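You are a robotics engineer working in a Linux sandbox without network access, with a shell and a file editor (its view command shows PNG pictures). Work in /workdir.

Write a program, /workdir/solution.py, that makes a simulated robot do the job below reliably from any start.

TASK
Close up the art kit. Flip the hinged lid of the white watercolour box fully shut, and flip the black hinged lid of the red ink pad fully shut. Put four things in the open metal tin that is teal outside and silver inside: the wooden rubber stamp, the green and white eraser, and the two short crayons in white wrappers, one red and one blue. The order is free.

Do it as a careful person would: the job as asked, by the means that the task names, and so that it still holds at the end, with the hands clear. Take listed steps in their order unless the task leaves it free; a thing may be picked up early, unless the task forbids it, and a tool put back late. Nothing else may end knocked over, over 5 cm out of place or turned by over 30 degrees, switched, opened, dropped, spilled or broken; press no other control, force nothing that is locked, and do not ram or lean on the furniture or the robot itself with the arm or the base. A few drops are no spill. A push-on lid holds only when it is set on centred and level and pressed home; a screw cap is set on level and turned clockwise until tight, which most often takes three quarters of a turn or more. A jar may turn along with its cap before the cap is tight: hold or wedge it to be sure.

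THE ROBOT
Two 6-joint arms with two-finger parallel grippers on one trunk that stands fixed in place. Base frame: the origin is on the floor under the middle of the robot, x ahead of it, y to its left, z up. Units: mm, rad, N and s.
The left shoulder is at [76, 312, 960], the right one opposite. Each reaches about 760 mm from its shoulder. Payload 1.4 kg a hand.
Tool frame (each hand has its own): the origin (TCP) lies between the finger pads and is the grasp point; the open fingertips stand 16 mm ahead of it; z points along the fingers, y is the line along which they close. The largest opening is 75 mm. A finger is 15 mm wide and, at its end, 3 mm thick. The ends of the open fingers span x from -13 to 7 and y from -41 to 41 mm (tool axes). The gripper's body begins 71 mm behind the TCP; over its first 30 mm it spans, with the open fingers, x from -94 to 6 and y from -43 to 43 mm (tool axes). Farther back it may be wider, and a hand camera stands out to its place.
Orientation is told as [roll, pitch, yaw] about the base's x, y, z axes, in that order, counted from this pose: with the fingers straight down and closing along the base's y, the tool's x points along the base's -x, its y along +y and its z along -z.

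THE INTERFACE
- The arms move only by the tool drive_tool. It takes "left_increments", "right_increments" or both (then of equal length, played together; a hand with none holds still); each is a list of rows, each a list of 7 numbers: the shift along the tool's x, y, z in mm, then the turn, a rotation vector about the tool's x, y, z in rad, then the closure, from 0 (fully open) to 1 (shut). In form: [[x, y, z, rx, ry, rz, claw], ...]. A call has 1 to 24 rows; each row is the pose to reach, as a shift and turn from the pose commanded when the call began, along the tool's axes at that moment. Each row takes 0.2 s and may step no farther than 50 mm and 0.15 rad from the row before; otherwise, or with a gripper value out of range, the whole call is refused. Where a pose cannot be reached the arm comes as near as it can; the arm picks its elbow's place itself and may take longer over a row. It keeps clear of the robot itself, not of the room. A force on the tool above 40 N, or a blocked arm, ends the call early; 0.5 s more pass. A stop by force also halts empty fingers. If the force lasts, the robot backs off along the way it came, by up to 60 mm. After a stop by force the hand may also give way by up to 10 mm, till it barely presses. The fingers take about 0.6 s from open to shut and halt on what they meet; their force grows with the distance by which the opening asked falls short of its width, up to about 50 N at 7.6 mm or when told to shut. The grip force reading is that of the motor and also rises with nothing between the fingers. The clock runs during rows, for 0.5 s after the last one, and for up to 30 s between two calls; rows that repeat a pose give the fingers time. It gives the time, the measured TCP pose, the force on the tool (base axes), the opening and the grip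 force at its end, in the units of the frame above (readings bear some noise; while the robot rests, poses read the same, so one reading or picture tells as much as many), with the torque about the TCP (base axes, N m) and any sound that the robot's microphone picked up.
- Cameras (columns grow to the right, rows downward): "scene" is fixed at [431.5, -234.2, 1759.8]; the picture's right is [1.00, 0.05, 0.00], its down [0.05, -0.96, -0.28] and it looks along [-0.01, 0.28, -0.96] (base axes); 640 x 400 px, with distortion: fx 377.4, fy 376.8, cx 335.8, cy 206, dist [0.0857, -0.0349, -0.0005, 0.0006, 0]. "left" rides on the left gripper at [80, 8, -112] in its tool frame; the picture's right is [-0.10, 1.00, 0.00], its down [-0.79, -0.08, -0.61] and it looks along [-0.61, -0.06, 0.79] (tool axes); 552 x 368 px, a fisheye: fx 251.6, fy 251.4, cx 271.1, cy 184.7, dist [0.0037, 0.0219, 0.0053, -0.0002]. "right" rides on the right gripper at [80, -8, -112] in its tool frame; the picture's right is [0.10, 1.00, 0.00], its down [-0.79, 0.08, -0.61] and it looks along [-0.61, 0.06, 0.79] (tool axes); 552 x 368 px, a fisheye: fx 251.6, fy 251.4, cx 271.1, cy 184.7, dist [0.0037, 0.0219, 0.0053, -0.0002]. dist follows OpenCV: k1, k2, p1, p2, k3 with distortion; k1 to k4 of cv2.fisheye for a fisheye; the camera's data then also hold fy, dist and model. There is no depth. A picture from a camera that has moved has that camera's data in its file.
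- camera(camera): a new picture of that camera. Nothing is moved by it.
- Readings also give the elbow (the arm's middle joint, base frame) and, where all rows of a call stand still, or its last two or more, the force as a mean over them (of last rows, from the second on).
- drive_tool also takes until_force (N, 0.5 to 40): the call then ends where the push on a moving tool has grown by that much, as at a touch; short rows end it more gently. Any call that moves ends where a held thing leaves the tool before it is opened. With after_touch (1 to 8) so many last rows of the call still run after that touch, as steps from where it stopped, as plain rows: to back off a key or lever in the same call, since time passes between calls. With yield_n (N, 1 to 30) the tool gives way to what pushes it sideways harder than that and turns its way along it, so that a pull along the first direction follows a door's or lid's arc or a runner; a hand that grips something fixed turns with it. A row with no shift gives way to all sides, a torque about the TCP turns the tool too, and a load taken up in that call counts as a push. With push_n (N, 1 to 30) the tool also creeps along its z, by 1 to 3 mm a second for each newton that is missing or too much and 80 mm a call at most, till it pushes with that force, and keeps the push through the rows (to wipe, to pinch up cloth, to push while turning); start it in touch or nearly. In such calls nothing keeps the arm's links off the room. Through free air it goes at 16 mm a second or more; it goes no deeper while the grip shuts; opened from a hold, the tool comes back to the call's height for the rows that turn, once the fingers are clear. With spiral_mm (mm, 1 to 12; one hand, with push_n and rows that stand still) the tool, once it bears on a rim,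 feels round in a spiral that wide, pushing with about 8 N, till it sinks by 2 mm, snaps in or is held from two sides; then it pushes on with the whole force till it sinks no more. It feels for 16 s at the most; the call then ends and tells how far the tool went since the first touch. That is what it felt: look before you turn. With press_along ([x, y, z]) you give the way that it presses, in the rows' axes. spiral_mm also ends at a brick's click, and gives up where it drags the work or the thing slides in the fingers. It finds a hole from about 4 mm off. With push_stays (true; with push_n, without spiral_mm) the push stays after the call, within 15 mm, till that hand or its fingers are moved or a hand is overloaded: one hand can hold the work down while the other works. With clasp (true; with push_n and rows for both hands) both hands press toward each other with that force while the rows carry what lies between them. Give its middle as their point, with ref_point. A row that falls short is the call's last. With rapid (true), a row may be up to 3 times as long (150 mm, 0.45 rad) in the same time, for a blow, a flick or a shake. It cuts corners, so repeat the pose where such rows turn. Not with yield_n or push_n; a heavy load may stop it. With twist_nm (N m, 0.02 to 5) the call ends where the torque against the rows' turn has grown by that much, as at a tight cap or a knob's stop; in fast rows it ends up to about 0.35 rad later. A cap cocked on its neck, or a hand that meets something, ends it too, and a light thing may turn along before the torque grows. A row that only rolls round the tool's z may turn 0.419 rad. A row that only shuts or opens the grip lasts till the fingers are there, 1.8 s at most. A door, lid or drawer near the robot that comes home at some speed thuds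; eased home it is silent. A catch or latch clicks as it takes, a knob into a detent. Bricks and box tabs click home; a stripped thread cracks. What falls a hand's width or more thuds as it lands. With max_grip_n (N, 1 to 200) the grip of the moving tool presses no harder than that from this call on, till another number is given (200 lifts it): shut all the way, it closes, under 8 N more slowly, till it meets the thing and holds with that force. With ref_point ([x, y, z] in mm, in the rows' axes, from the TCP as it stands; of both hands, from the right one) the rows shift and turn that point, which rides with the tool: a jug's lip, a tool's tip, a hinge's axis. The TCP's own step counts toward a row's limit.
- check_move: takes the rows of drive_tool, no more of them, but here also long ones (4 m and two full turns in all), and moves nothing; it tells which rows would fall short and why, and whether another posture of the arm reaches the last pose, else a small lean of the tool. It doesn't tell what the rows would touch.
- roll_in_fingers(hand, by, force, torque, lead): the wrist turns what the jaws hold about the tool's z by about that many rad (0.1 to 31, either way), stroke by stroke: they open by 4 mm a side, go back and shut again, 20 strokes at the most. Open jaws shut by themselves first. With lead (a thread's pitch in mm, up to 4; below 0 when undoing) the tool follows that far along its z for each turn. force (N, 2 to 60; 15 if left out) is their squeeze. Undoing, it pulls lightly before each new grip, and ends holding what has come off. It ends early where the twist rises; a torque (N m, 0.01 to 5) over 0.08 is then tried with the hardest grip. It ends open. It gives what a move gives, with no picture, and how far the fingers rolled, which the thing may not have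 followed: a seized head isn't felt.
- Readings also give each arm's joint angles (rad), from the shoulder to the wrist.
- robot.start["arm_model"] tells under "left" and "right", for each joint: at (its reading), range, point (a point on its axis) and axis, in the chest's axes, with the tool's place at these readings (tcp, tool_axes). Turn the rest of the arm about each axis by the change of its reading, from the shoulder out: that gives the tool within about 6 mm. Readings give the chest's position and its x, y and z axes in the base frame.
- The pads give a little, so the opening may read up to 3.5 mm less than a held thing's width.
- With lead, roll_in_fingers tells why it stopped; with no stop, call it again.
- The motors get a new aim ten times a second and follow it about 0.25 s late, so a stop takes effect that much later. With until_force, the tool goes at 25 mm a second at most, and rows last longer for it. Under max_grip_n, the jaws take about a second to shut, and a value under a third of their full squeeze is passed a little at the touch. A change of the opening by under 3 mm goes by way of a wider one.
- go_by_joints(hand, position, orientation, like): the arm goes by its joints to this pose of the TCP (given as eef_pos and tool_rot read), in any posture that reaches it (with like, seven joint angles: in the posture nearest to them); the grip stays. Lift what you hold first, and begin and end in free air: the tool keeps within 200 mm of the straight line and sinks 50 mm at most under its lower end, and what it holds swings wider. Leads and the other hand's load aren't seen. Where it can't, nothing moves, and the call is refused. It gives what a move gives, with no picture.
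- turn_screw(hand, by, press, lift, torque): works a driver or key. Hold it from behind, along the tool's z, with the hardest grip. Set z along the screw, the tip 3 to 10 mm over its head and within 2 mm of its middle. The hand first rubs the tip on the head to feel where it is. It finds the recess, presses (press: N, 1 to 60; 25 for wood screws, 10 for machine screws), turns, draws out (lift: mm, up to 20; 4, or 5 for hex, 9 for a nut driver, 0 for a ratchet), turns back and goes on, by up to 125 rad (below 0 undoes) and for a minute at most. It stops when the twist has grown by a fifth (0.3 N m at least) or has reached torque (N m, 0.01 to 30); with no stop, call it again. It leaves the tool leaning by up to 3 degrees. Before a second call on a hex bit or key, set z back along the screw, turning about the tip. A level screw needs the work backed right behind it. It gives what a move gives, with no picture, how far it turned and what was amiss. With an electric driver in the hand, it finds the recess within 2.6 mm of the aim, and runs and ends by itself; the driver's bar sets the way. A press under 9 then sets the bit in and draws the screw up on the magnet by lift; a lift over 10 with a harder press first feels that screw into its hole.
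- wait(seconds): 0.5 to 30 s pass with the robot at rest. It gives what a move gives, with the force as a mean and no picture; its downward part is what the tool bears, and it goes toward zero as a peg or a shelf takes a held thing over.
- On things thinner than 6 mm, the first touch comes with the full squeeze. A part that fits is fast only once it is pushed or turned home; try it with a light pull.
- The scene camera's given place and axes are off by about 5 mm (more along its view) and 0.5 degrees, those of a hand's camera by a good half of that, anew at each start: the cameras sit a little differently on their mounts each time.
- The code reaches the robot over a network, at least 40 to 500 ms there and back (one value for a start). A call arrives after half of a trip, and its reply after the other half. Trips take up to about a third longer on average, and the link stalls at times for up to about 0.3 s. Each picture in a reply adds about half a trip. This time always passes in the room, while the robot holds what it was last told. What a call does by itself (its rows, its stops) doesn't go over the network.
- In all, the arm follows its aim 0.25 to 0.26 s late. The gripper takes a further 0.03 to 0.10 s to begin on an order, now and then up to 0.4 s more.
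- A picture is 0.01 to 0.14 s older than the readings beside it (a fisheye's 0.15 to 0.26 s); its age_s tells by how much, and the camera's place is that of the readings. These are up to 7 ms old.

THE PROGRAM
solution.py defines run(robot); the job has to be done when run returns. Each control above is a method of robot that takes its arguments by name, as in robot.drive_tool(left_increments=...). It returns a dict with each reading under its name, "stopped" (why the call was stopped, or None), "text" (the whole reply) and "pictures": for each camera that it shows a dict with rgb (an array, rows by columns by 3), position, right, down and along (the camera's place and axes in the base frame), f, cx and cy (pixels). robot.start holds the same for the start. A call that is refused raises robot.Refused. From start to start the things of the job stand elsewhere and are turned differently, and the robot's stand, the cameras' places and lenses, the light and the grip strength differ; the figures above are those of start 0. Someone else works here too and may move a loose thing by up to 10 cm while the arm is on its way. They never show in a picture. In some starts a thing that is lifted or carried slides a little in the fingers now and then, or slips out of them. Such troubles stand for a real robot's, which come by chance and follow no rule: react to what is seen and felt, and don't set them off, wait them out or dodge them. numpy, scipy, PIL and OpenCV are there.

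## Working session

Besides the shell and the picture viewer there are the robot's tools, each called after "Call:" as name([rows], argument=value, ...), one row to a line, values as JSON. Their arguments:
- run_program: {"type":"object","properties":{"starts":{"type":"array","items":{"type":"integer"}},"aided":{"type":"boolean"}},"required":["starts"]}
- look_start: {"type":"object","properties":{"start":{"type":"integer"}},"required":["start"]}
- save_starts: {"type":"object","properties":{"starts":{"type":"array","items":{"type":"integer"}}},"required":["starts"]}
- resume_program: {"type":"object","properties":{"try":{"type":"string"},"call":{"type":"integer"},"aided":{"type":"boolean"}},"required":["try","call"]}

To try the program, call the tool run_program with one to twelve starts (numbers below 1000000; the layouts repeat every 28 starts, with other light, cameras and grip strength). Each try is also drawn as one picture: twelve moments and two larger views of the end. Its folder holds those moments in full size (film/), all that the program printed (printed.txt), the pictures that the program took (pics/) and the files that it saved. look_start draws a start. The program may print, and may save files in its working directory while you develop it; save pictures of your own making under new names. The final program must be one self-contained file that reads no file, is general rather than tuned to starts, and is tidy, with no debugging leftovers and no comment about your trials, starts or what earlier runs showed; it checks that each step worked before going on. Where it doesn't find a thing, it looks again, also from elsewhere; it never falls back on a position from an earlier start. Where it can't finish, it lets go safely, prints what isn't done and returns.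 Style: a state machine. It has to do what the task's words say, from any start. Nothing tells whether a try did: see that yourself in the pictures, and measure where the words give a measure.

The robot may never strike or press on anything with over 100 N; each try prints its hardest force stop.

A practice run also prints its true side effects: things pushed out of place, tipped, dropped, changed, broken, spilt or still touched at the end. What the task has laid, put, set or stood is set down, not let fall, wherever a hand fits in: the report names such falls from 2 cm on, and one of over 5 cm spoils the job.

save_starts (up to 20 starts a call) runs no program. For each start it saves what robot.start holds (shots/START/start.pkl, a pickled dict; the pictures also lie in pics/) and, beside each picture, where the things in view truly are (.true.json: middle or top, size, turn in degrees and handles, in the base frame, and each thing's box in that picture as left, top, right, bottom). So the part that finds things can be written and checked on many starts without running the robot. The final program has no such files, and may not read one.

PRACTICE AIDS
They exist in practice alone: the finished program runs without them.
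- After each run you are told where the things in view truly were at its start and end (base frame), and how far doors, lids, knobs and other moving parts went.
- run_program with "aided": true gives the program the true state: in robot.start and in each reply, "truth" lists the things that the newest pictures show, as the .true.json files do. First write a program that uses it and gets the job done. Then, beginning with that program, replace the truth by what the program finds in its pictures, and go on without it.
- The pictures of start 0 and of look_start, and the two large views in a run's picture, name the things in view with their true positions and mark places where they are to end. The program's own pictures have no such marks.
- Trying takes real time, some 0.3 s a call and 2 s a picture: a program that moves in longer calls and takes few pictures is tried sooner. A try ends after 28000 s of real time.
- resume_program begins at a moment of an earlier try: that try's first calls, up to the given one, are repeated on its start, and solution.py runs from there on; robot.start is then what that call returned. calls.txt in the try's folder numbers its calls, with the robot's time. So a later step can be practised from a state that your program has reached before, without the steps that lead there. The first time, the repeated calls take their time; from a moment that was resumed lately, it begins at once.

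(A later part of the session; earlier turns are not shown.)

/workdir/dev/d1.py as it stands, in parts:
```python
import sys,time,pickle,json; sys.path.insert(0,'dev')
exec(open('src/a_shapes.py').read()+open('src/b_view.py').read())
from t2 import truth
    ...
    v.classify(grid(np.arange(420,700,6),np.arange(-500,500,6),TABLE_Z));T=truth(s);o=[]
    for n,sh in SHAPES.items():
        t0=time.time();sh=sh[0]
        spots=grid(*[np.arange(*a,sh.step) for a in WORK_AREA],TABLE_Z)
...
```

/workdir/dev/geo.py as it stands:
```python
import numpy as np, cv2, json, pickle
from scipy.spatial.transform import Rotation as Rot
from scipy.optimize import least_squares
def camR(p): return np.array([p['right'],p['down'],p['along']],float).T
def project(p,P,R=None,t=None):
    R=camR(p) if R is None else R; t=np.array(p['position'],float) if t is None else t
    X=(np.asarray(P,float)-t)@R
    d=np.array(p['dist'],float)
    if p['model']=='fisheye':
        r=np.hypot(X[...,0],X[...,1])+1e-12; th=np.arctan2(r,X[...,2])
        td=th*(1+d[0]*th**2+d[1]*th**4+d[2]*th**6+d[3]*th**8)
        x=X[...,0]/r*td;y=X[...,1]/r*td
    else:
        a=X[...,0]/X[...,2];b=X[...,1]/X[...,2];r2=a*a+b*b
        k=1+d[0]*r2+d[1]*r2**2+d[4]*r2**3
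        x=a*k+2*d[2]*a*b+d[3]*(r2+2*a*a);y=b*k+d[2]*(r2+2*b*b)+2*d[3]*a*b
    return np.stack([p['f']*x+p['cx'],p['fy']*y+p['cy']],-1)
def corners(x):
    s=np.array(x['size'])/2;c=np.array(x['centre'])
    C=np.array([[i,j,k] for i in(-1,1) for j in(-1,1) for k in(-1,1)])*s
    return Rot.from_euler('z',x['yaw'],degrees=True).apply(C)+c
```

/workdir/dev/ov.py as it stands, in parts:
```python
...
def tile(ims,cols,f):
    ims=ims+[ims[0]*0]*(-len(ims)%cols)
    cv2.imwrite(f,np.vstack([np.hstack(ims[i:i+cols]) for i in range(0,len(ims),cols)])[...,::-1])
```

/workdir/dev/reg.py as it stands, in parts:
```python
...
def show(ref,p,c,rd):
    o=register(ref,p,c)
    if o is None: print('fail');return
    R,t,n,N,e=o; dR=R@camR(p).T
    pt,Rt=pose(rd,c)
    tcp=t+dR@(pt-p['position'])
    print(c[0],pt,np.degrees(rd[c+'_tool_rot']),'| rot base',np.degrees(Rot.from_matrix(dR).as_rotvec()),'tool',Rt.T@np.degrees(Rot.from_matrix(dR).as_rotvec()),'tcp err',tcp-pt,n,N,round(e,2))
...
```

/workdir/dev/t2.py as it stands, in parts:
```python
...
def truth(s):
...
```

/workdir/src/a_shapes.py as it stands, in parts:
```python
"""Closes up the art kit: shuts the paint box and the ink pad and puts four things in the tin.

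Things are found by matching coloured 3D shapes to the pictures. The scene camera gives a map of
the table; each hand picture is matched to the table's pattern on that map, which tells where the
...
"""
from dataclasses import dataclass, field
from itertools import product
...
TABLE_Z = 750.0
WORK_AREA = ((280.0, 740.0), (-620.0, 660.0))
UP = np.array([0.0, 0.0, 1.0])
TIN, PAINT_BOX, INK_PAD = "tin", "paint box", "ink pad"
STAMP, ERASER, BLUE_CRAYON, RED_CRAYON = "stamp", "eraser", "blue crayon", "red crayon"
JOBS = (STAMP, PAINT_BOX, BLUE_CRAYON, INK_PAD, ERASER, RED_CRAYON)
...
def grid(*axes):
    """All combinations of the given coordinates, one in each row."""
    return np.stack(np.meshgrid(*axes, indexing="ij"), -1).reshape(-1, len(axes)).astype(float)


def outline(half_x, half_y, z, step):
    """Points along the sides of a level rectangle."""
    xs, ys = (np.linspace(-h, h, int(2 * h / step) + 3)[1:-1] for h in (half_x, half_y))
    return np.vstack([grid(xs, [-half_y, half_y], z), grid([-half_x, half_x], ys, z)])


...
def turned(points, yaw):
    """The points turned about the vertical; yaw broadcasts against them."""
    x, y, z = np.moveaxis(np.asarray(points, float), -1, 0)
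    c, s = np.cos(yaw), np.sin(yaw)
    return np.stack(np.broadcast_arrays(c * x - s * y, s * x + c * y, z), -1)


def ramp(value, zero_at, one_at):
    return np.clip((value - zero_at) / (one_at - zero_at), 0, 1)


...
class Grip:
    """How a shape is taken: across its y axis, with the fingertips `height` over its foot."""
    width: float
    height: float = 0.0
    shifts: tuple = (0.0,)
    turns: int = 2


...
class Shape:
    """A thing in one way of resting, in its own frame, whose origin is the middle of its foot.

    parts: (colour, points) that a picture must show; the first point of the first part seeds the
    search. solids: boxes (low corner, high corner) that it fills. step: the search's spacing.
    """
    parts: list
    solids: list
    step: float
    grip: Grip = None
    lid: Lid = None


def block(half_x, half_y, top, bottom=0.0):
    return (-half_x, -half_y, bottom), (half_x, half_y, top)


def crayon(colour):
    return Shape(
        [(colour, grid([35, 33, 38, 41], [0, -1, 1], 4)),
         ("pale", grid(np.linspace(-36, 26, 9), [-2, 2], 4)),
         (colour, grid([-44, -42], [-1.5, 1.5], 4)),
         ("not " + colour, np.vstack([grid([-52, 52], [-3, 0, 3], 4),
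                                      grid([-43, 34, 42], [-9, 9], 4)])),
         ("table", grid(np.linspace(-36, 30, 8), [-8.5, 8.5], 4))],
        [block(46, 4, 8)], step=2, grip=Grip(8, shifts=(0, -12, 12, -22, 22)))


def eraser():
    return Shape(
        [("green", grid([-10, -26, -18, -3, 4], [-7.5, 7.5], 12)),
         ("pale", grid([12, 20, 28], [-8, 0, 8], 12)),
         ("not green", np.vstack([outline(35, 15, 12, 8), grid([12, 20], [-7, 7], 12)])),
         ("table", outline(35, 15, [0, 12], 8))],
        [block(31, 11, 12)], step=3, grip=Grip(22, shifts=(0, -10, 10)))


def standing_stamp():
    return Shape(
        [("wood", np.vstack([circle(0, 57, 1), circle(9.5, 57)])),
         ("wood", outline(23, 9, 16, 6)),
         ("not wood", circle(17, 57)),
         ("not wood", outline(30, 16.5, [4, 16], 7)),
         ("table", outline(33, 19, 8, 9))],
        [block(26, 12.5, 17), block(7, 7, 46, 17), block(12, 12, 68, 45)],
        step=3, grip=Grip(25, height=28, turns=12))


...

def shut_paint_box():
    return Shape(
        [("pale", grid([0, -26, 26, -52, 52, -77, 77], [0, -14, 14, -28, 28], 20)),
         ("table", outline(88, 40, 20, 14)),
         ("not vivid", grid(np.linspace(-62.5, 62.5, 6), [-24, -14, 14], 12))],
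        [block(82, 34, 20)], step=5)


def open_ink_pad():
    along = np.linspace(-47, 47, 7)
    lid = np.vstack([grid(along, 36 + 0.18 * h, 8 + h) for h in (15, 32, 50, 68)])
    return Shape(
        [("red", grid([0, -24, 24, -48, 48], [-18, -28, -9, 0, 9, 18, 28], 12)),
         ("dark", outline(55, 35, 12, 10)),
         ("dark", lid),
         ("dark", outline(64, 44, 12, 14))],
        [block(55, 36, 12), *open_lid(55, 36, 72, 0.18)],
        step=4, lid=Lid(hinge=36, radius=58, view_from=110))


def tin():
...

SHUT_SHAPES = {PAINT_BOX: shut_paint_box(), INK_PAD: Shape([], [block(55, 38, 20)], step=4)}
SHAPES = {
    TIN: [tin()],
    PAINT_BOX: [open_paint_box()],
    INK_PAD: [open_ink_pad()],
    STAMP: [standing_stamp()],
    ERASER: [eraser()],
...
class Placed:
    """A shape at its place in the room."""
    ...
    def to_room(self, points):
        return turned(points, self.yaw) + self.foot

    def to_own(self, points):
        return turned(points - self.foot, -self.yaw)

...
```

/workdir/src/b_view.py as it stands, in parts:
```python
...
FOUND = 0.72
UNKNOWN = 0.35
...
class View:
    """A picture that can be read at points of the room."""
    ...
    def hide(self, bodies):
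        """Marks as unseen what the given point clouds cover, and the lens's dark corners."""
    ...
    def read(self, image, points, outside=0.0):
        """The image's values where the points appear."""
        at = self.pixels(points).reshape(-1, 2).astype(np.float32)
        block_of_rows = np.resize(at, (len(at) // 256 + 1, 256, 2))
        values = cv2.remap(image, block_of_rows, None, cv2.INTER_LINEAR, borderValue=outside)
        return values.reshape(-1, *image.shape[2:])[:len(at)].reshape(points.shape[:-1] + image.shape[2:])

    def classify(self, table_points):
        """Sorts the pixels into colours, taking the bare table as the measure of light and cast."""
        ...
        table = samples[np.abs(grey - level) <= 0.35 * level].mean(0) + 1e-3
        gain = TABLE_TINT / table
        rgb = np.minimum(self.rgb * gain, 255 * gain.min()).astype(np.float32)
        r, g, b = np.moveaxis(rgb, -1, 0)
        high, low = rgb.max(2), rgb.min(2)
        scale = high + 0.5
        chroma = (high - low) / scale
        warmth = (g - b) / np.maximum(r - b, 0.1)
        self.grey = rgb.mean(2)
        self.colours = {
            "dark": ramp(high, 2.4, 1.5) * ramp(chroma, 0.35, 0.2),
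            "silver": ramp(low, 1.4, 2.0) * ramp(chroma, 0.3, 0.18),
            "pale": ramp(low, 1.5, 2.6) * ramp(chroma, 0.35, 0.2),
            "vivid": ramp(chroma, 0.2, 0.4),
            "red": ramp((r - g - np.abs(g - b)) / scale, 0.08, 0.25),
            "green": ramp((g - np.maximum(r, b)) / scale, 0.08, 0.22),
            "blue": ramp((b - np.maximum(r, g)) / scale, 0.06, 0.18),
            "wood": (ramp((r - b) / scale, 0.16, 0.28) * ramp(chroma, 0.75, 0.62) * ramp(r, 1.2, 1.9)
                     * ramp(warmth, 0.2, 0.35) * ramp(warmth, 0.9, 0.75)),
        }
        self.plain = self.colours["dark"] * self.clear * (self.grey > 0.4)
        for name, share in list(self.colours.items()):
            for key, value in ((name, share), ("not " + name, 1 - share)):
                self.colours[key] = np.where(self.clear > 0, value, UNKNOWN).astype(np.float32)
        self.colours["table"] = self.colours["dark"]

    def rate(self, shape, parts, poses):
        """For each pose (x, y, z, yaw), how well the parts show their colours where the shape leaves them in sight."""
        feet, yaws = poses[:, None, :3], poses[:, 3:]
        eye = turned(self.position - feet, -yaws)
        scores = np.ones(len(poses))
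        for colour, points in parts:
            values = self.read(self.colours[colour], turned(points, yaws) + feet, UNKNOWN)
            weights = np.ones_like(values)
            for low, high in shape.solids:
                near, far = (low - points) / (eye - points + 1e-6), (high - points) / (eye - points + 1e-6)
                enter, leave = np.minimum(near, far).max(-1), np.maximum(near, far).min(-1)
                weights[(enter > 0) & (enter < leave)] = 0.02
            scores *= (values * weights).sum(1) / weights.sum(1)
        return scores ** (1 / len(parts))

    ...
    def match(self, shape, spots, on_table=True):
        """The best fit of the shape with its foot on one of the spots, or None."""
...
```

View /workdir/dev/m1.png

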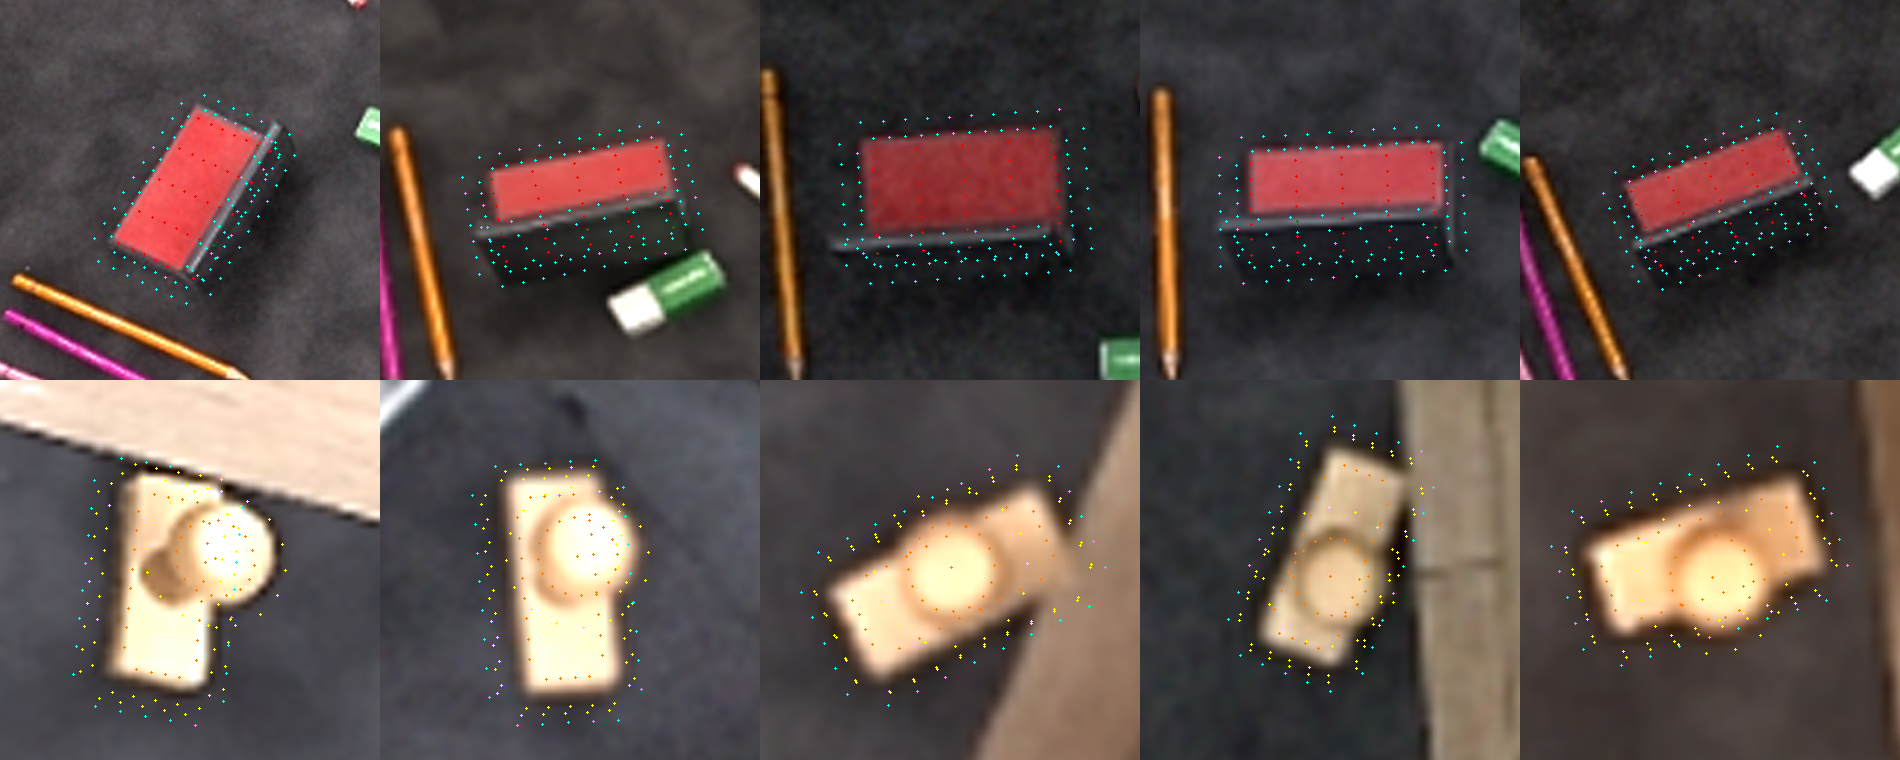

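```bash
cd /workdir; python3 - <<'E'
s=open('src/b_view.py').read()
s=s.replace("""                weights[(enter > 0) & (enter < leave)] = 0.02
""","""                weights[(enter < leave) & ((enter > 0) | backdrop)] = 0.02
""").replace("""            weights = np.ones_like(values)
            for low""","""            weights = np.ones_like(values)
            backdrop = colour == "table" or colour.startswith("not ")
            for low""")
s=s.replace("""            "wood": (ramp((r - b) / scale, 0.16, 0.28) * ramp(chroma, 0.75, 0.62) * ramp(r, 1.2, 1.9)
                     * ramp(warmth, 0.2, 0.35) * ramp(warmth, 0.9, 0.75)),
""","""            "wood": (ramp((r - b) / scale + 0.1 * glare, 0.16, 0.28) * ramp(chroma, 0.75, 0.62)
                     * ramp(r, 1.2, 1.9) * ramp(warmth, 0.2, 0.35) * ramp(warmth - glare, 0.9, 0.75)),
            "black": ramp(high, 1.0, 0.6),
""").replace("""        self.grey = rgb.mean(2)
""","""        glare = ramp(r / (255 * gain.min()), 0.9, 1.0)
        self.grey = rgb.mean(2)
""")
open('src/b_view.py','w').write(s)
s=open('src/a_shapes.py').read()
s=s.replace('''         ("dark", outline(55, 35, 12, 10)),
         ("dark", lid),
         ("dark", outline(64, 44, 12, 14))],''','''         ("not red", outline(56, 37, 12, 10)),
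         ("not red", lid),
         ("table", outline(64, 44, 12, 14))],''')
open('src/a_shapes.py','w').write(s)
s=open('dev/d1.py').read()
s=s.replace("for n,sh in SHAPES.items():","for n,sh in SHAPES.items():\n        if os.environ.get('N') and n[:3] not in os.environ['N']: continue").replace("import sys,","import os,sys,")
open('dev/d1.py','w').write(s)
E
export OMP_NUM_THREADS=1 OPENBLAS_NUM_THREADS=1 N=tin,ink,sta,era; time (python3 dev/d1.py $(seq 0 13) > /tmp/a & python3 dev/d1.py $(seq 14 27) >/tmp/b; wait); cat /tmp/a /tmp/b
```

```text
0 tin 0.97/0.70   4,  5,  -0 1s | ink p 1.00/0.85   5,  5, 180 0s | stamp 0.95/0.68   3,  5,   1 1s | erase 0.96/0.55   3,  6,  -0 0s
1 tin 0.96/0.75   2, -4,  -0 1s | ink p 0.96/0.85  -0, -4,   1 1s | stamp 0.95/0.74   2, -6,   2 1s | erase 0.97/0.54   0, -4,   0 0s
2 tin 1.00/0.69 -12,  3,  -0 1s | ink p 1.00/0.76 -15, -1, 180 0s | stamp 0.99/0.76 -11,  4,  -0 1s | erase 0.93/0.54 -15,  2,  -1 0s
3 tin 0.99/0.65   4, -4,  -0 1s | ink p 0.93/0.86   3, -9,  -1 0s | stamp 0.98/0.83   1, -4,  -2 1s | erase 0.95/0.51   3, -6,   6 0s
4 tin 0.75/0.75 260,419,  -3 1s | ink p 1.00/0.79  -9, -8,-180 1s | stamp 0.95/0.75  -9, -8,   0 1s | erase 0.98/0.54  -9, -8,  -0 0s
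5 tin 1.00/0.71   5,  3,   1 1s | ink p 0.96/0.79  10, -3,-178 0s | stamp 0.96/0.77   5,  2,   2 1s | erase 0.87/0.46   6,  3,  -1 0s
6 tin 1.00/0.85  -3,-12,  -0 1s | ink p 0.93/0.87   1,-18,  -2 1s | stamp 0.92/0.70  -2,-13,  -0 0s | erase 0.94/0.51  -2,-16,   1 0s
7 tin 0.92/0.69  -7, 10,   1 1s | ink p 1.00/0.81  -9, 11,-180 0s | stamp 0.98/0.80  -8, 12,   3 1s | erase 0.68/0.54  -8,  6,   5 0s
8 tin 1.00/0.71  -4, -4,  -0 1s | ink p 0.96/0.84   0,-16, 179 0s | stamp 0.91/0.75  -4, -4,   2 1s | erase 0.98/0.47  -3, -7,   3 0s
9 tin 1.00/0.70   4, -8,   0 1s | ink p 0.97/0.85   9,-17,-179 0s | stamp 0.92/0.83   3, -8,   2 1s | erase 0.98/0.51   6,-12,  -4 0s
10 tin 1.00/0.76  12,  2,  -0 1s | ink p 0.92/0.80  18,  4,  -7 0s | stamp 1.00/0.70  13,  2,  -1 1s | erase 0.95/0.48  13,  3,  -0 0s
11 tin 1.00/0.73  -3,  3,   0 1s | ink p 0.99/0.84  -5,  1, 179 1s | stamp 0.99/0.73  -1,  1,   1 1s | erase 0.91/0.53  -3,  5,  -0 0s
12 tin 0.99/0.70 -10, -6,   0 1s | ink p 1.00/0.81  -7, -5,-179 1s | stamp 0.98/0.72 -10, -5,  -2 1s | erase 0.91/0.52  -7, -4,   3 0s
13 tin 0.96/0.73  -5,  1,   0 1s | ink p 1.00/0.76  -4, -2, 180 0s | stamp 0.98/0.82  -5,  2,   0 1s | erase 0.99/0.51  -5, -0,   3 0s
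14 tin 0.99/0.68  -0, 11,  -0 1s | ink p 0.93/0.88   1, 12,  -1 1s | stamp 0.95/0.75   2, 10,   1 1s | erase 0.96/0.46  -1, 12,   4 0s
15 tin 1.00/0.71   7, 14,  -0 1s | ink p 0.95/0.87   9, 16,  -2 0s | stamp 0.96/0.78   8, 12,  -2 1s | erase 0.98/0.46   8, 17,   5 0s
16 tin 1.00/0.69 -10,  9,   0 1s | ink p 0.86/0.86  88,312, -91 1s | stamp 0.97/0.74  -9,  6,   0 1s | erase 0.87/0.53  -9,  9,   3 0s
17 tin 0.98/0.69 -14, -1,   0 1s | ink p 0.99/0.86 -13, -3,-180 1s | stamp 0.96/0.70 -16,  0,  -1 1s | erase 0.92/0.57 -14, -3,   2 0s
18 tin 1.00/0.76  -1, -1,  -0 1s | ink p 0.88/0.88 105,301, -87 1s | stamp 0.97/0.75  -0, -1,   6 1s | erase 0.90/0.47  -1, -1,  14 0s
19 tin 1.00/0.82   4,  6,   0 1s | ink p 0.98/0.86   4,  2,-179 0s | stamp 0.95/0.80   2,  6,  -1 1s | erase 0.91/0.50   2,  7,  -5 0s
20 tin 0.97/0.73  -3, -6,   0 1s | ink p 1.00/0.81  -4, -8, 177 0s | stamp 0.96/0.82  -3, -6,  -2 1s | erase 0.94/0.50  -4, -6,   0 0s
21 tin 1.00/0.65  11,  3,   0 1s | ink p 0.94/0.86  11,  0,  -1 1s | stamp 0.99/0.81  12,  2,   0 1s | erase 0.97/0.49  10,  1,  -5 0s
22 tin 1.00/0.70   2, -1,   1 1s | ink p 0.98/0.87   4, -7, 179 1s | stamp 0.99/0.74   2, -1,  -0 1s | erase 0.87/0.54   2, -2,  -0 0s
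23 tin 0.99/0.73  -3, -4,  -1 1s | ink p 0.93/0.85  -3,-10,  -1 0s | stamp 0.99/0.83  -2, -2,  -1 1s | erase 0.96/0.53  -7, -8,  -3 0s
24 tin 0.96/0.71 -15, -6,  -0 1s | ink p 1.00/0.80 -13,-10,-179 0s | stamp 0.94/0.77 -16, -6,   5 1s | erase 0.97/0.52 -13, -6,   1 0s
25 tin 1.00/0.69  13,  1,  -0 1s | ink p 0.93/0.85  12, -3,  -2 0s | stamp 0.99/0.69  11,  4,  -0 1s | erase 0.97/0.53  12, -0,   5 0s
26 tin 0.99/0.71   4, -7,   0 1s | ink p 0.96/0.85   8,-12, 179 0s | stamp 0.98/0.75   1, -8,  -0 1s | erase 0.99/0.52   6,-11,   2 0s
27 tin 1.00/0.66  -2, -3,  -0 1s | ink p 0.98/0.87  -0,-12, 179 1s | stamp 0.99/0.80  -2, -3,  -0 1s | erase 0.97/0.49  -3, -6,   3 0s
real	1m4.894s
user	2m7.353s
sys	0m0.350s
```

```bash
cd /workdir; python3 - <<'E'
s=open('src/a_shapes.py').read()
s=s.replace('''    """How a shape is taken: across its y axis, with the fingertips `height` over its foot."""
    width: float
    height: float = 0.0
    shifts: tuple = (0.0,)
    turns: int = 2
''','''    """How a shape is taken: across its y axis, at `middle` over its foot, with the fingertips
    `depth` beyond that. The grasp may shift along x, and come from `turns` directions."""
    width: float
    middle: float
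    depth: float
    shifts: tuple = (0.0,)
    turns: int = 2
''')
s=s.replace("Grip(8, shifts","Grip(8, 4, 4, shifts").replace("Grip(22, shifts","Grip(22, 6, 6, shifts").replace("Grip(25, height=28, turns=12)","Grip(25, 57, 27, turns=12)")
a=s.index("def shut_paint_box");b=s.index("def open_ink_pad")
s=s[:a]+s[b:]
s=s.replace("SHUT_SHAPES = {PAINT_BOX: shut_paint_box(), INK_PAD: Shape([], [block(55, 38, 20)], step=4)}","SHUT_SHAPES = {PAINT_BOX: Shape([], [block(82, 34, 20)]), INK_PAD: Shape([], [block(55, 37, 20)])}")
s=s.replace("    step: float\n","    step: float = 4.0\n")
s=s.replace("from dataclasses import dataclass, field","from dataclasses import dataclass")
open('src/a_shapes.py','w').write(s)
s=open('src/b_view.py').read()
s=s.replace('''            values = self.read(self.colours[colour], turned(points, yaws) + feet, UNKNOWN)
            weights = np.ones_like(values)
''','''            places = turned(points, yaws) + feet
            values = self.read(self.colours[colour], places, UNKNOWN)
            weights = 0.15 + 0.85 * self.read(self.clear, places)
''')
s+='''class TableMap:
    """The mottled pattern of the bare table as the scene camera shows it, seen from straight above."""
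    CELL, PATCH = 2.0, 13
    POINTS = np.stack(np.meshgrid(np.arange(260, 900, CELL), np.arange(-720, 760, CELL), TABLE_Z,
                                  indexing="ij"), -1)[:, :, 0]

    def __init__(self, view):
        view.classify(grid(np.arange(420, 700, 6), np.arange(-500, 500, 6), TABLE_Z))
        self.shade, self.bare = self.flatten(view)
        self.bare_points = self.POINTS[::3, ::3][self.bare[::3, ::3] > 0]

    def flatten(self, view):
        shade = np.log(view.read(cv2.GaussianBlur(view.grey, (0, 0), 0.8), self.POINTS) + 0.1)
        bare = view.read(cv2.erode(view.plain, np.ones((3, 3))), self.POINTS) > 0.8
        return shade, cv2.erode(bare.astype(np.float32), np.ones((5, 5)))

    @staticmethod
    def pattern(shade, bare):
        fine, broad = (cv2.GaussianBlur(shade * bare, (0, 0), s) / (cv2.GaussianBlur(bare, (0, 0), s) + 1e-4)
                       for s in (1.2, 7))
        return np.tanh(10 * (fine - broad) * bare)

    def matches(self, view, reach):
        """Where the view puts patches of the table, and how far from there the map has them."""
        view.classify(self.bare_points)
        shade, bare = self.flatten(view)
        known = self.bare
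        if reach < 8:
            known = bare = bare * self.bare
        seen, mapped = self.pattern(shade, bare), self.pattern(self.shade, known)
        half, wide = self.PATCH, self.PATCH + reach
        cover = cv2.blur(bare * self.bare, (2 * half + 1, 2 * half + 1))
        rays = self.POINTS - view.position
        usable = (cover > 0.5) & (np.linalg.norm(rays[..., :2], axis=-1) < -1.9 * rays[..., 2])
        places, shifts = [], []
        for i, j in np.argwhere(usable[wide:-wide:7, wide:-wide:7]) * 7 + wide:
            fit = cv2.matchTemplate(mapped[i - wide:i + wide + 1, j - wide:j + wide + 1],
                                    seen[i - half:i + half + 1, j - half:j + half + 1], cv2.TM_CCOEFF_NORMED)
            a, b = np.unravel_index(fit.argmax(), fit.shape)
            if fit[a, b] > 0.45 and 0 < a < 2 * reach and 0 < b < 2 * reach:
                peak = [(low - high) / (2 * (low - 2 * top + high) - 1e-9)
                        for low, top, high in (fit[a - 1:a + 2, b], fit[a, b - 1:b + 2])]
                places.append(self.POINTS[i, j])
                shifts.append((np.array([a, b]) - reach + peak) * self.CELL)
        return np.array(places), np.array(shifts)


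'''
open('src/b_view.py','w').write(s)
E
cat > src/c_arm.py <<'E'
# -------------------------------------------------------------------------------------- arms

TIP_AHEAD = 16.0
FULL_OPENING = 75.0
GRIP_FORCE = 22.0
TOOL_DOWN = np.diag([-1.0, 1.0, -1.0])
JOINT_FRICTION = np.array([3.5, 12.0, 7.0, 5.0, 6.0, 5.0]) / 1000
JOINT_SAG = np.array([0.0, 1.5, -5.0, 2.0, 0.0, 0.0]) / 1000


class Setback(Exception):
    """A step did not go as planned."""


def attitude(yaw, pitch=0.0, roll=0.0):
    """Tool axes. Pitch below 0 points the fingers away from the camera; roll tilts the closing line."""
    return Rotation.from_euler("yxz", [pitch, roll, yaw]).as_matrix() @ TOOL_DOWN


def turn_between(axes, goal):
    return Rotation.from_matrix(goal @ axes.T).as_rotvec()


def hand_bodies(opening):
    """Points on the two fingers, the gripper's body and its camera, in tool axes from between the fingertips."""
    fingers = ([], [])
    for back in np.arange(0, 79, 6):
        far_side = np.interp(back, [0, 55, 78], [-6, -54, -94])
        thickness = np.interp(back, [0, 25, 40, 60, 78], [3, 6, 12, 19, 25])
        across = np.linspace(far_side, 7, 2 + back // 20)
        for finger, side in zip(fingers, (-1, 1)):
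            finger.append(grid(across, side * (opening / 2 + np.array([0, thickness])), -back))
    half_width = max(50.0, opening / 2 + 25)
    body = grid(np.linspace(-94, 9, 6), np.linspace(-half_width, half_width, 5), [-73, -100, -130])
    camera = grid([30, 55, 75, 98], [-20, 20], [-120, -145])
    return np.vstack(fingers[0]), np.vstack(fingers[1]), body, camera


class Arm:
    """One arm. Its poses are (fingertip, tool axes) on the map, corrected for what its joints misread."""

    def __init__(self, robot, side):
        self.robot, self.side = robot, side
        start = robot.start
        model = start["arm_model"][side]
        chest, origin = np.array(start["chest axes"]).T, np.array(start["chest position"])
        self.moving = [i for i, (low, high) in enumerate(model["range"]) if high > low]
        self.home, self.limits = np.array(model["at"])[self.moving], np.array(model["range"])[self.moving]
        self.pivots = np.array(model["point"])[self.moving] @ chest.T + origin
        self.joint_axes = np.array(model["axis"])[self.moving] @ chest.T
        self.joint_axes /= np.linalg.norm(self.joint_axes, axis=1)[:, None]
        self.home_axes = chest @ np.array(model["tool_axes"]).T
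        self.home_tip = chest @ model["tcp"] + origin + TIP_AHEAD * self.home_axes[:, 2]
        self.take(start)
        self.restart_from_reading()
        self.in_step, self.parked = True, False
        self.asked_opening = self.opening
        camera = View(start["pictures"][side])
        tcp, axes = self.commanded
        self.camera_offset = axes.T @ (camera.position - tcp) - [0, 0, TIP_AHEAD]
        self.camera_axes = axes.T @ camera.axes
        self.error = np.zeros(9)
        self.doubt = np.diag([0.03] * 6 + [10, 10, 3]) ** 2
        self.calibrated_at = self.joints

    def take(self, reply):
        self.reply = reply
        self.joints = np.array(reply[self.side + "_joint angles"])[self.moving]
        self.opening = reply[self.side + "_opening"]

    def restart_from_reading(self):
        rotation = Rotation.from_euler("xyz", self.reply[self.side + "_tool_rot"]).as_matrix()
        self.commanded = np.array(self.reply[self.side + "_eef_pos"]), rotation @ TOOL_DOWN
        self.aim, self.lead = self.joints, np.zeros(6)

    # Kinematics

    def chain(self, joints, error):
        """Fingertip, tool axes, and each joint's pivot and axis. error: six joint offsets and a shift."""
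        turns = Rotation.from_rotvec(self.joint_axes * (joints + error[:6] - self.home)[:, None]).as_matrix()
        rotation, shift, pivots, axes = np.eye(3), error[6:], [], []
        for pivot, axis, turn in zip(self.pivots, self.joint_axes, turns):
            pivots.append(rotation @ pivot + shift)
            axes.append(rotation @ axis)
            shift, rotation = shift + rotation @ (pivot - turn @ pivot), rotation @ turn
        return rotation @ self.home_tip + shift, rotation @ self.home_axes, np.array(pivots), np.array(axes)

    def pose(self, joints=None):
        return self.chain(self.joints if joints is None else joints, self.error)[:2]

    def as_read(self, joints):
        """The TCP pose that the robot reads at these joint angles."""
        tip, axes = self.chain(joints, np.zeros(9))[:2]
        return tip - TIP_AHEAD * axes[:, 2], axes

    def solve(self, tip, axes, joints=None):
        """Joint angles for the pose; out of range, the place counts for more than the attitude."""
        joints = self.home if joints is None else joints
        low, high = self.limits[:, 0] + 0.06, self.limits[:, 1] - 0.06
        for _ in range(30):
            at, now, pivots, joint_axes = self.chain(joints, self.error)
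            miss = np.r_[tip - at, 60 * turn_between(now, axes)]
            jacobian = np.r_[np.cross(joint_axes, at - pivots).T, 60 * joint_axes.T]
            step = np.linalg.solve(jacobian.T @ jacobian + 30 * np.eye(6), jacobian.T @ miss)
            jacobian[:, ((joints <= low) & (step < 0)) | ((joints >= high) & (step > 0))] = 0
            step = np.linalg.solve(jacobian.T @ jacobian + 30 * np.eye(6), jacobian.T @ miss)
            joints = np.clip(joints + step / max(1, np.abs(step).max() / 0.5), low, high)
            if np.abs(step).max() < 5e-4:
                break
        return joints

    def reaches(self, tip, axes, tilt=0.01):
        at, now = self.pose(self.solve(tip, axes))
        return np.linalg.norm(at - tip) < 2 and np.linalg.norm(turn_between(now, axes)) < tilt

    def bearing(self, point):
        """The yaw at which the arm faces the point."""
        away = np.asarray(point) - self.pivots[0]
        return np.arctan2(away[..., 1], away[..., 0])

    # Moving

    def move(self, *poses, opening=None, pace=32.0):
        """Takes the fingertip in straight lines through the poses, `pace` mm in each row."""
        if opening is not None:
            self.asked_opening = opening
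        self.parked = False
        commands = [self.aim + self.lead + JOINT_SAG]
        for goal_tip, goal_axes in poses:
            first, first_tip = self.aim, self.pose(self.aim)[0]
            last = self.solve(goal_tip, goal_axes, first)
            last_tip = self.pose(last)[0]
            count = int(max(np.linalg.norm(last_tip - first_tip) / pace, np.abs(last - first).max() / 0.1)) + 1
            for share in np.arange(1, count + 1) / count:
                between = first + share * (last - first)
                joints = self.solve(first_tip + share * (last_tip - first_tip), self.pose(between)[1], between)
                # Each joint trails its command by its friction, so the command leads by as much.
                self.lead = np.clip(self.lead + 2 * (joints - self.aim), -JOINT_FRICTION, JOINT_FRICTION)
                self.aim = joints
                commands.append(joints + self.lead + JOINT_SAG)
        rows, previous = [], self.commanded
        for before, after in zip(commands, commands[1:]):
            tcp, axes = self.as_read(after)
            count = int(max(np.linalg.norm(tcp - previous[0]) / 38, np.linalg.norm(turn_between(previous[1], axes)) / 0.125)) + 1
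            rows += [self.as_read(before + (after - before) * (i + 1) / count) for i in range(count)]
            previous = tcp, axes
        rows.append(previous)
        for i in range(0, len(rows), 20):
            self.drive(rows[i:i + 20])

    def drive(self, poses):
        tcp, axes = self.commanded
        claw = 1 - self.asked_opening / FULL_OPENING
        rows = [[*map(float, axes.T @ (to - tcp)), *map(float, axes.T @ turn_between(axes, facing)), claw]
                for to, facing in poses]
        try:
            self.take(self.robot.drive_tool(**{self.side + "_increments": rows}, max_grip_n=GRIP_FORCE))
            trouble = self.reply["stopped"] or ("out of reach" in self.reply["text"] and "out of reach")
        except self.robot.Refused as refusal:
            trouble = str(refusal)
        self.commanded = poses[-1]
        if trouble:
            self.restart_from_reading()
            self.in_step = False
            raise Setback(trouble)

    def set_fingers(self, opening):
        self.asked_opening = opening
        self.drive([self.commanded] * 2)

    def rise(self, height, **options):
        tip, axes = self.pose(self.aim)
        if tip[2] < height:
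            self.move((np.r_[tip[:2], height], axes), **options)

    def shortfall(self):
        """How far the fingertip is above where it was sent."""
        return self.pose()[0][2] - self.pose(self.aim)[0][2]

    def touch_down(self, tip, axes):
        """Lowers the hand until it rests on something, and tells how far above `tip` that is."""
        self.move((tip + 13 * UP, axes), pace=14)
        trailing = self.shortfall()
        if trailing < 8:
            for depth in (5, 11, 17):
                self.move((tip - depth * UP, axes), pace=6)
                if self.shortfall() > trailing + 3.5:
                    break
        return self.pose()[0][2] - tip[2]

    def park(self):
        """Goes beside the table, out of the scene camera's way."""
        if self.parked:
            return
        side = np.sign(self.pivots[0, 1])
        self.rise(TRAVEL_Z)
        self.move((np.array([200.0, 480 * side, 985.0]), attitude(0.87 * side, -0.17)), pace=36)
        if not self.in_step:
            # A stop leaves the commanded pose unknown; a move by joints sets it anew.
            tcp, axes = self.commanded
            angles = Rotation.from_matrix(axes @ TOOL_DOWN).as_euler("xyz")
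            self.take(self.robot.go_by_joints(hand=self.side, position=tcp.tolist(), orientation=angles.tolist(),
                                              like=self.reply[self.side + "_joint angles"]))
            self.in_step = True
        self.parked = True

    # Looking

    def look(self, table_map, picture=None, joints=None):
        """The hand camera's view, from where the table's pattern shows the camera to be."""
        if picture is None:
            picture, joints = self.robot.camera(camera=self.side)["pictures"][self.side], self.joints
        view = View(picture)
        self.place_camera(view, joints)
        tip, axes = self.pose(joints)
        view.hide([body @ axes.T + tip for body in hand_bodies(self.opening)[:3]])
        travel = np.linalg.norm(joints - self.calibrated_at)
        before = self.error
        doubt = self.doubt + np.diag([0.002 + 0.008 * travel] * 6 + [0.5 + 1.5 * travel] * 3) ** 2
        for reach, tolerance in ((24, 5.0), (5, 2.5), (3, 2.0)):
            places, shifts = table_map.matches(view, reach)
            fit = len(places) >= 10 and self.fit_error(view, joints, places, shifts, before, doubt, tolerance)
            self.error = fit[0] if fit else before
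            self.place_camera(view, joints)
            if not fit:
                break
        else:
            self.doubt, self.calibrated_at = fit[1], joints
        view.classify(table_map.bare_points)
        return view

    def place_camera(self, view, joints):
        tip, axes = self.pose(joints)
        view.position, view.axes = tip + axes @ self.camera_offset, axes @ self.camera_axes

    def fit_error(self, view, joints, places, shifts, before, doubt, tolerance):
        """The arm's error and its covariance that best explain the patches' shifts; None if too few agree."""
        pivots, joint_axes = self.chain(joints, self.error)[2:]
        motion = np.concatenate([np.cross(joint_axes, places[:, None] - pivots),
                                 np.tile(np.eye(3), (len(places), 1, 1))], axis=1)
        rays = (places - view.position)[:, None]
        effect = (motion - rays * motion[..., 2:] / rays[..., 2:])[..., :2].transpose(0, 2, 1)
        shifts = shifts + effect @ (self.error - before)
        belief = np.linalg.inv(doubt)

        def estimate(weights):
            information = belief + np.einsum("n,nij,nik->jk", weights, effect, effect)
            change = np.linalg.solve(information, np.einsum("n,nij,ni->j", weights, effect, shifts))
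            return change, np.linalg.norm(shifts - effect @ change, axis=1), information

        random = np.random.default_rng(0)
        trials = [estimate(1.0 * (random.permutation(len(places)) < 3)) for _ in range(150)]
        change, misses, information = max(trials, key=lambda trial: (trial[1] < tolerance).sum())
        for _ in range(5):
            change, misses, information = estimate(0.25 / (1 + (1.5 * misses / tolerance) ** 2) ** 2)
        if (misses < tolerance).sum() >= max(10, 0.25 * len(places)):
            return before + change, np.linalg.inv(information)
        return None


E
cat > src/d_plan.py <<'E'
# ---------------------------------------------------------------------------------- planning

TRAVEL_Z = TABLE_Z + 118
TIN_FLOOR, TIN_INSIDE = 4.0, np.array([113.0, 96.0])
SHUT_HEIGHT = 20.0


@dataclass
class Grasp:
    """A hand pose on a thing, in the thing's own frame, and how wide the fingers open round it."""
    tip: np.ndarray
    axes: np.ndarray
    opening: float

    def on(self, thing):
        return thing.to_room(self.tip), turned(self.axes.T, thing.yaw).T

    def hand(self):
        return np.vstack(hand_bodies(self.opening)) @ self.axes.T + self.tip


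def clearance(points, obstacles):
    """How near each set of points comes to the obstacles, up to 30 mm."""
    nearest = np.full(points.shape[:-2], 30.0)
    for thing in obstacles:
        if np.linalg.norm(points[..., :2] - thing.foot[:2], axis=-1).min() < 190:
            nearest = np.minimum(nearest, thing.distance(points))
    return nearest


def twist(arm, tip, axes):
    """How far the wrist must roll from facing outward."""
    return np.abs((np.arctan2(-axes[..., 1, 0], -axes[..., 0, 0]) - arm.bearing(tip) + np.pi) % (2 * np.pi) - np.pi)


def plan_grasp(arm, thing, tin_place, obstacles):
    """The handiest grasp that clears the obstacles and lets the arm set the thing in the tin."""
    grip, options = thing.shape.grip, []
    for turn, pitch, roll, shift, gap in product(range(grip.turns), (-10, -20, -30, 2, 15),
                                                 (0, -8, 8, -15, 15, -22, 22), grip.shifts, (28, 16)):
        axes = attitude(2 * np.pi * turn / grip.turns, np.radians(pitch), np.radians(roll))
        grasp = Grasp([shift, 0, grip.middle] + axes @ [0.3 * grip.depth, 0, grip.depth], axes, grip.width + gap)
        wrist = twist(arm, *grasp.on(thing))
        if wrist < 2.1:
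            hand = grasp.hand()
            lift = max(0.0, -hand[:, 2].min()) * UP
            grasp.tip = grasp.tip + lift
            room = clearance(thing.to_room(hand + lift), obstacles)
            change = np.linalg.norm(turn_between(arm.pose()[1], grasp.on(thing)[1]))
            cost = (abs(pitch + 10) / 20 + abs(roll) / 7 + abs(shift) / 12 + (28 - gap) / 12
                    + 0.6 * wrist + 0.6 * min(change, 1) + 0.6 * max(0, 13 - room))
            if room > 1.5:
                options.append((cost, grasp))
    unfit = []
    for _, grasp in sorted(options, key=lambda option: option[0]):
        tip, axes = grasp.on(thing)
        if any(np.allclose(grasp.axes[2], lean) for lean in unfit):
            continue
        if arm.reaches(tip, axes) and arm.reaches(tip + 50 * UP, axes, 0.05):
            if plan_setting(arm, thing.shape, grasp, tin_place, obstacles):
                return grasp
            unfit.append(grasp.axes[2])
    return None


def plan_setting(arm, shape, grasp, tin_place, obstacles):
    """A free place on the tin's floor for the held shape, on the arm's own side."""
    low, high = np.array(shape.solids)[:, 0].min(0), np.array(shape.solids)[:, 1].max(0)
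    hand = Grasp(grasp.tip, grasp.axes, shape.grip.width + 14).hand()
    load = outline(high[0], high[1], 2, 8)
    points = np.vstack([hand[hand[:, 2] < 85], load, grid([low[0], high[0]], [low[1], high[1]], 2)])
    feet = tin_place.to_room(grid(np.linspace(-75, 75, 11), np.linspace(-60, 60, 9), TIN_FLOOR))
    distance = np.linalg.norm(feet[:, :2] - arm.pivots[0, :2], axis=1)
    options = []
    for yaw in tin_place.yaw + np.radians(np.arange(0, 360, 22.5)):
        wrist = twist(arm, feet, turned(grasp.axes.T, yaw).T)
        if wrist.min() < 2.0:
            room = clearance(feet[:, None] + turned(points, yaw), obstacles)
            costs = 0.6 * np.maximum(0, 15 - room) + distance / 60 + 0.5 * wrist
            options += [(cost, Placed(shape, foot, yaw)) for cost, foot in zip(costs[room > 4], feet[room > 4])]
    too_far = {}
    for _, place in sorted(options, key=lambda option: option[0]):
        tip, axes = grasp.on(place)
        reach = np.linalg.norm(tip[:2] - arm.pivots[0, :2])
        if reach < too_far.get(place.yaw, np.inf):
            if arm.reaches(tip, axes, 0.04) and arm.reaches(np.r_[tip[:2], TRAVEL_Z], axes, 0.3):
                return place
            too_far[place.yaw] = reach - 8
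    return None


def plan_sweep(arm, box, obstacles):
    """Fingertip places that start behind the lid and follow it down, and the tool axes for them."""
    lid, options = box.shape.lid, []
    angles = np.radians([92, 78, 64, 50, 36, 22, 10, 0])
    ahead = lid.radius * np.cos(angles) - 12 * np.sin(angles)
    heights = 8 + lid.radius * np.sin(angles) + 12 * np.cos(angles)
    hand = np.vstack(hand_bodies(0))
    for shift, behind, turn, pitch in product((0, -15, 15, -30, 30), (38, 46, 54), range(0, 360, 30), (-20, -10, -30)):
        path = box.to_room(np.c_[np.full(9, shift), lid.hinge - np.r_[-behind, ahead], np.r_[heights[0], heights]])
        axes = attitude(box.yaw + np.radians(turn), np.radians(pitch))
        wrist = twist(arm, path[-1], axes)
        if wrist < 1.7:
            swept = path[:, None] + hand @ axes.T
            room = min(clearance(swept, obstacles).min(), box.distance(swept[0]))
            cost = abs(shift) / 15 + abs(pitch + 20) / 15 + wrist + behind / 50 + 0.6 * max(0, 14 - room)
            options.append((cost, path, axes))
    for _, path, axes in sorted(options, key=lambda option: option[0]):
        if all(arm.reaches(tip, axes, 0.05) for tip in (path[0] + 30 * UP, path[-1])):
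            return path, axes
    return None


E
cat > src/e_job.py <<'E'
# ------------------------------------------------------------------------------ state machine

MAX_ATTEMPTS = 6


class Job:
    """The state machine. Each state is a method that does its step, checks it and returns the next state."""

    def __init__(self, robot):
        self.robot = robot
        self.arms = [Arm(robot, "left"), Arm(robot, "right")]
        self.map = None
        self.known = {}
        self.shut, self.pushed = set(), set()
        self.attempts = dict.fromkeys(JOBS, 0)
        self.name = self.arm = self.grasp = self.sweep = self.target = self.held = None

    def run(self):
        state = self.survey
        while state:
            try:
                state = state()
            except Setback as setback:
                print(f"{self.name}: {setback}")
                state = self.recover

    # What is known

    def in_tin(self, name):
        if name not in self.known or TIN not in self.known:
            return False
        return bool(np.all(np.abs(self.known[TIN].to_own(self.known[name].foot)[:2]) < TIN_INSIDE))

    def is_done(self, name):
        return name in self.shut if name in SHUT_SHAPES else self.in_tin(name)

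    def obstacles(self):
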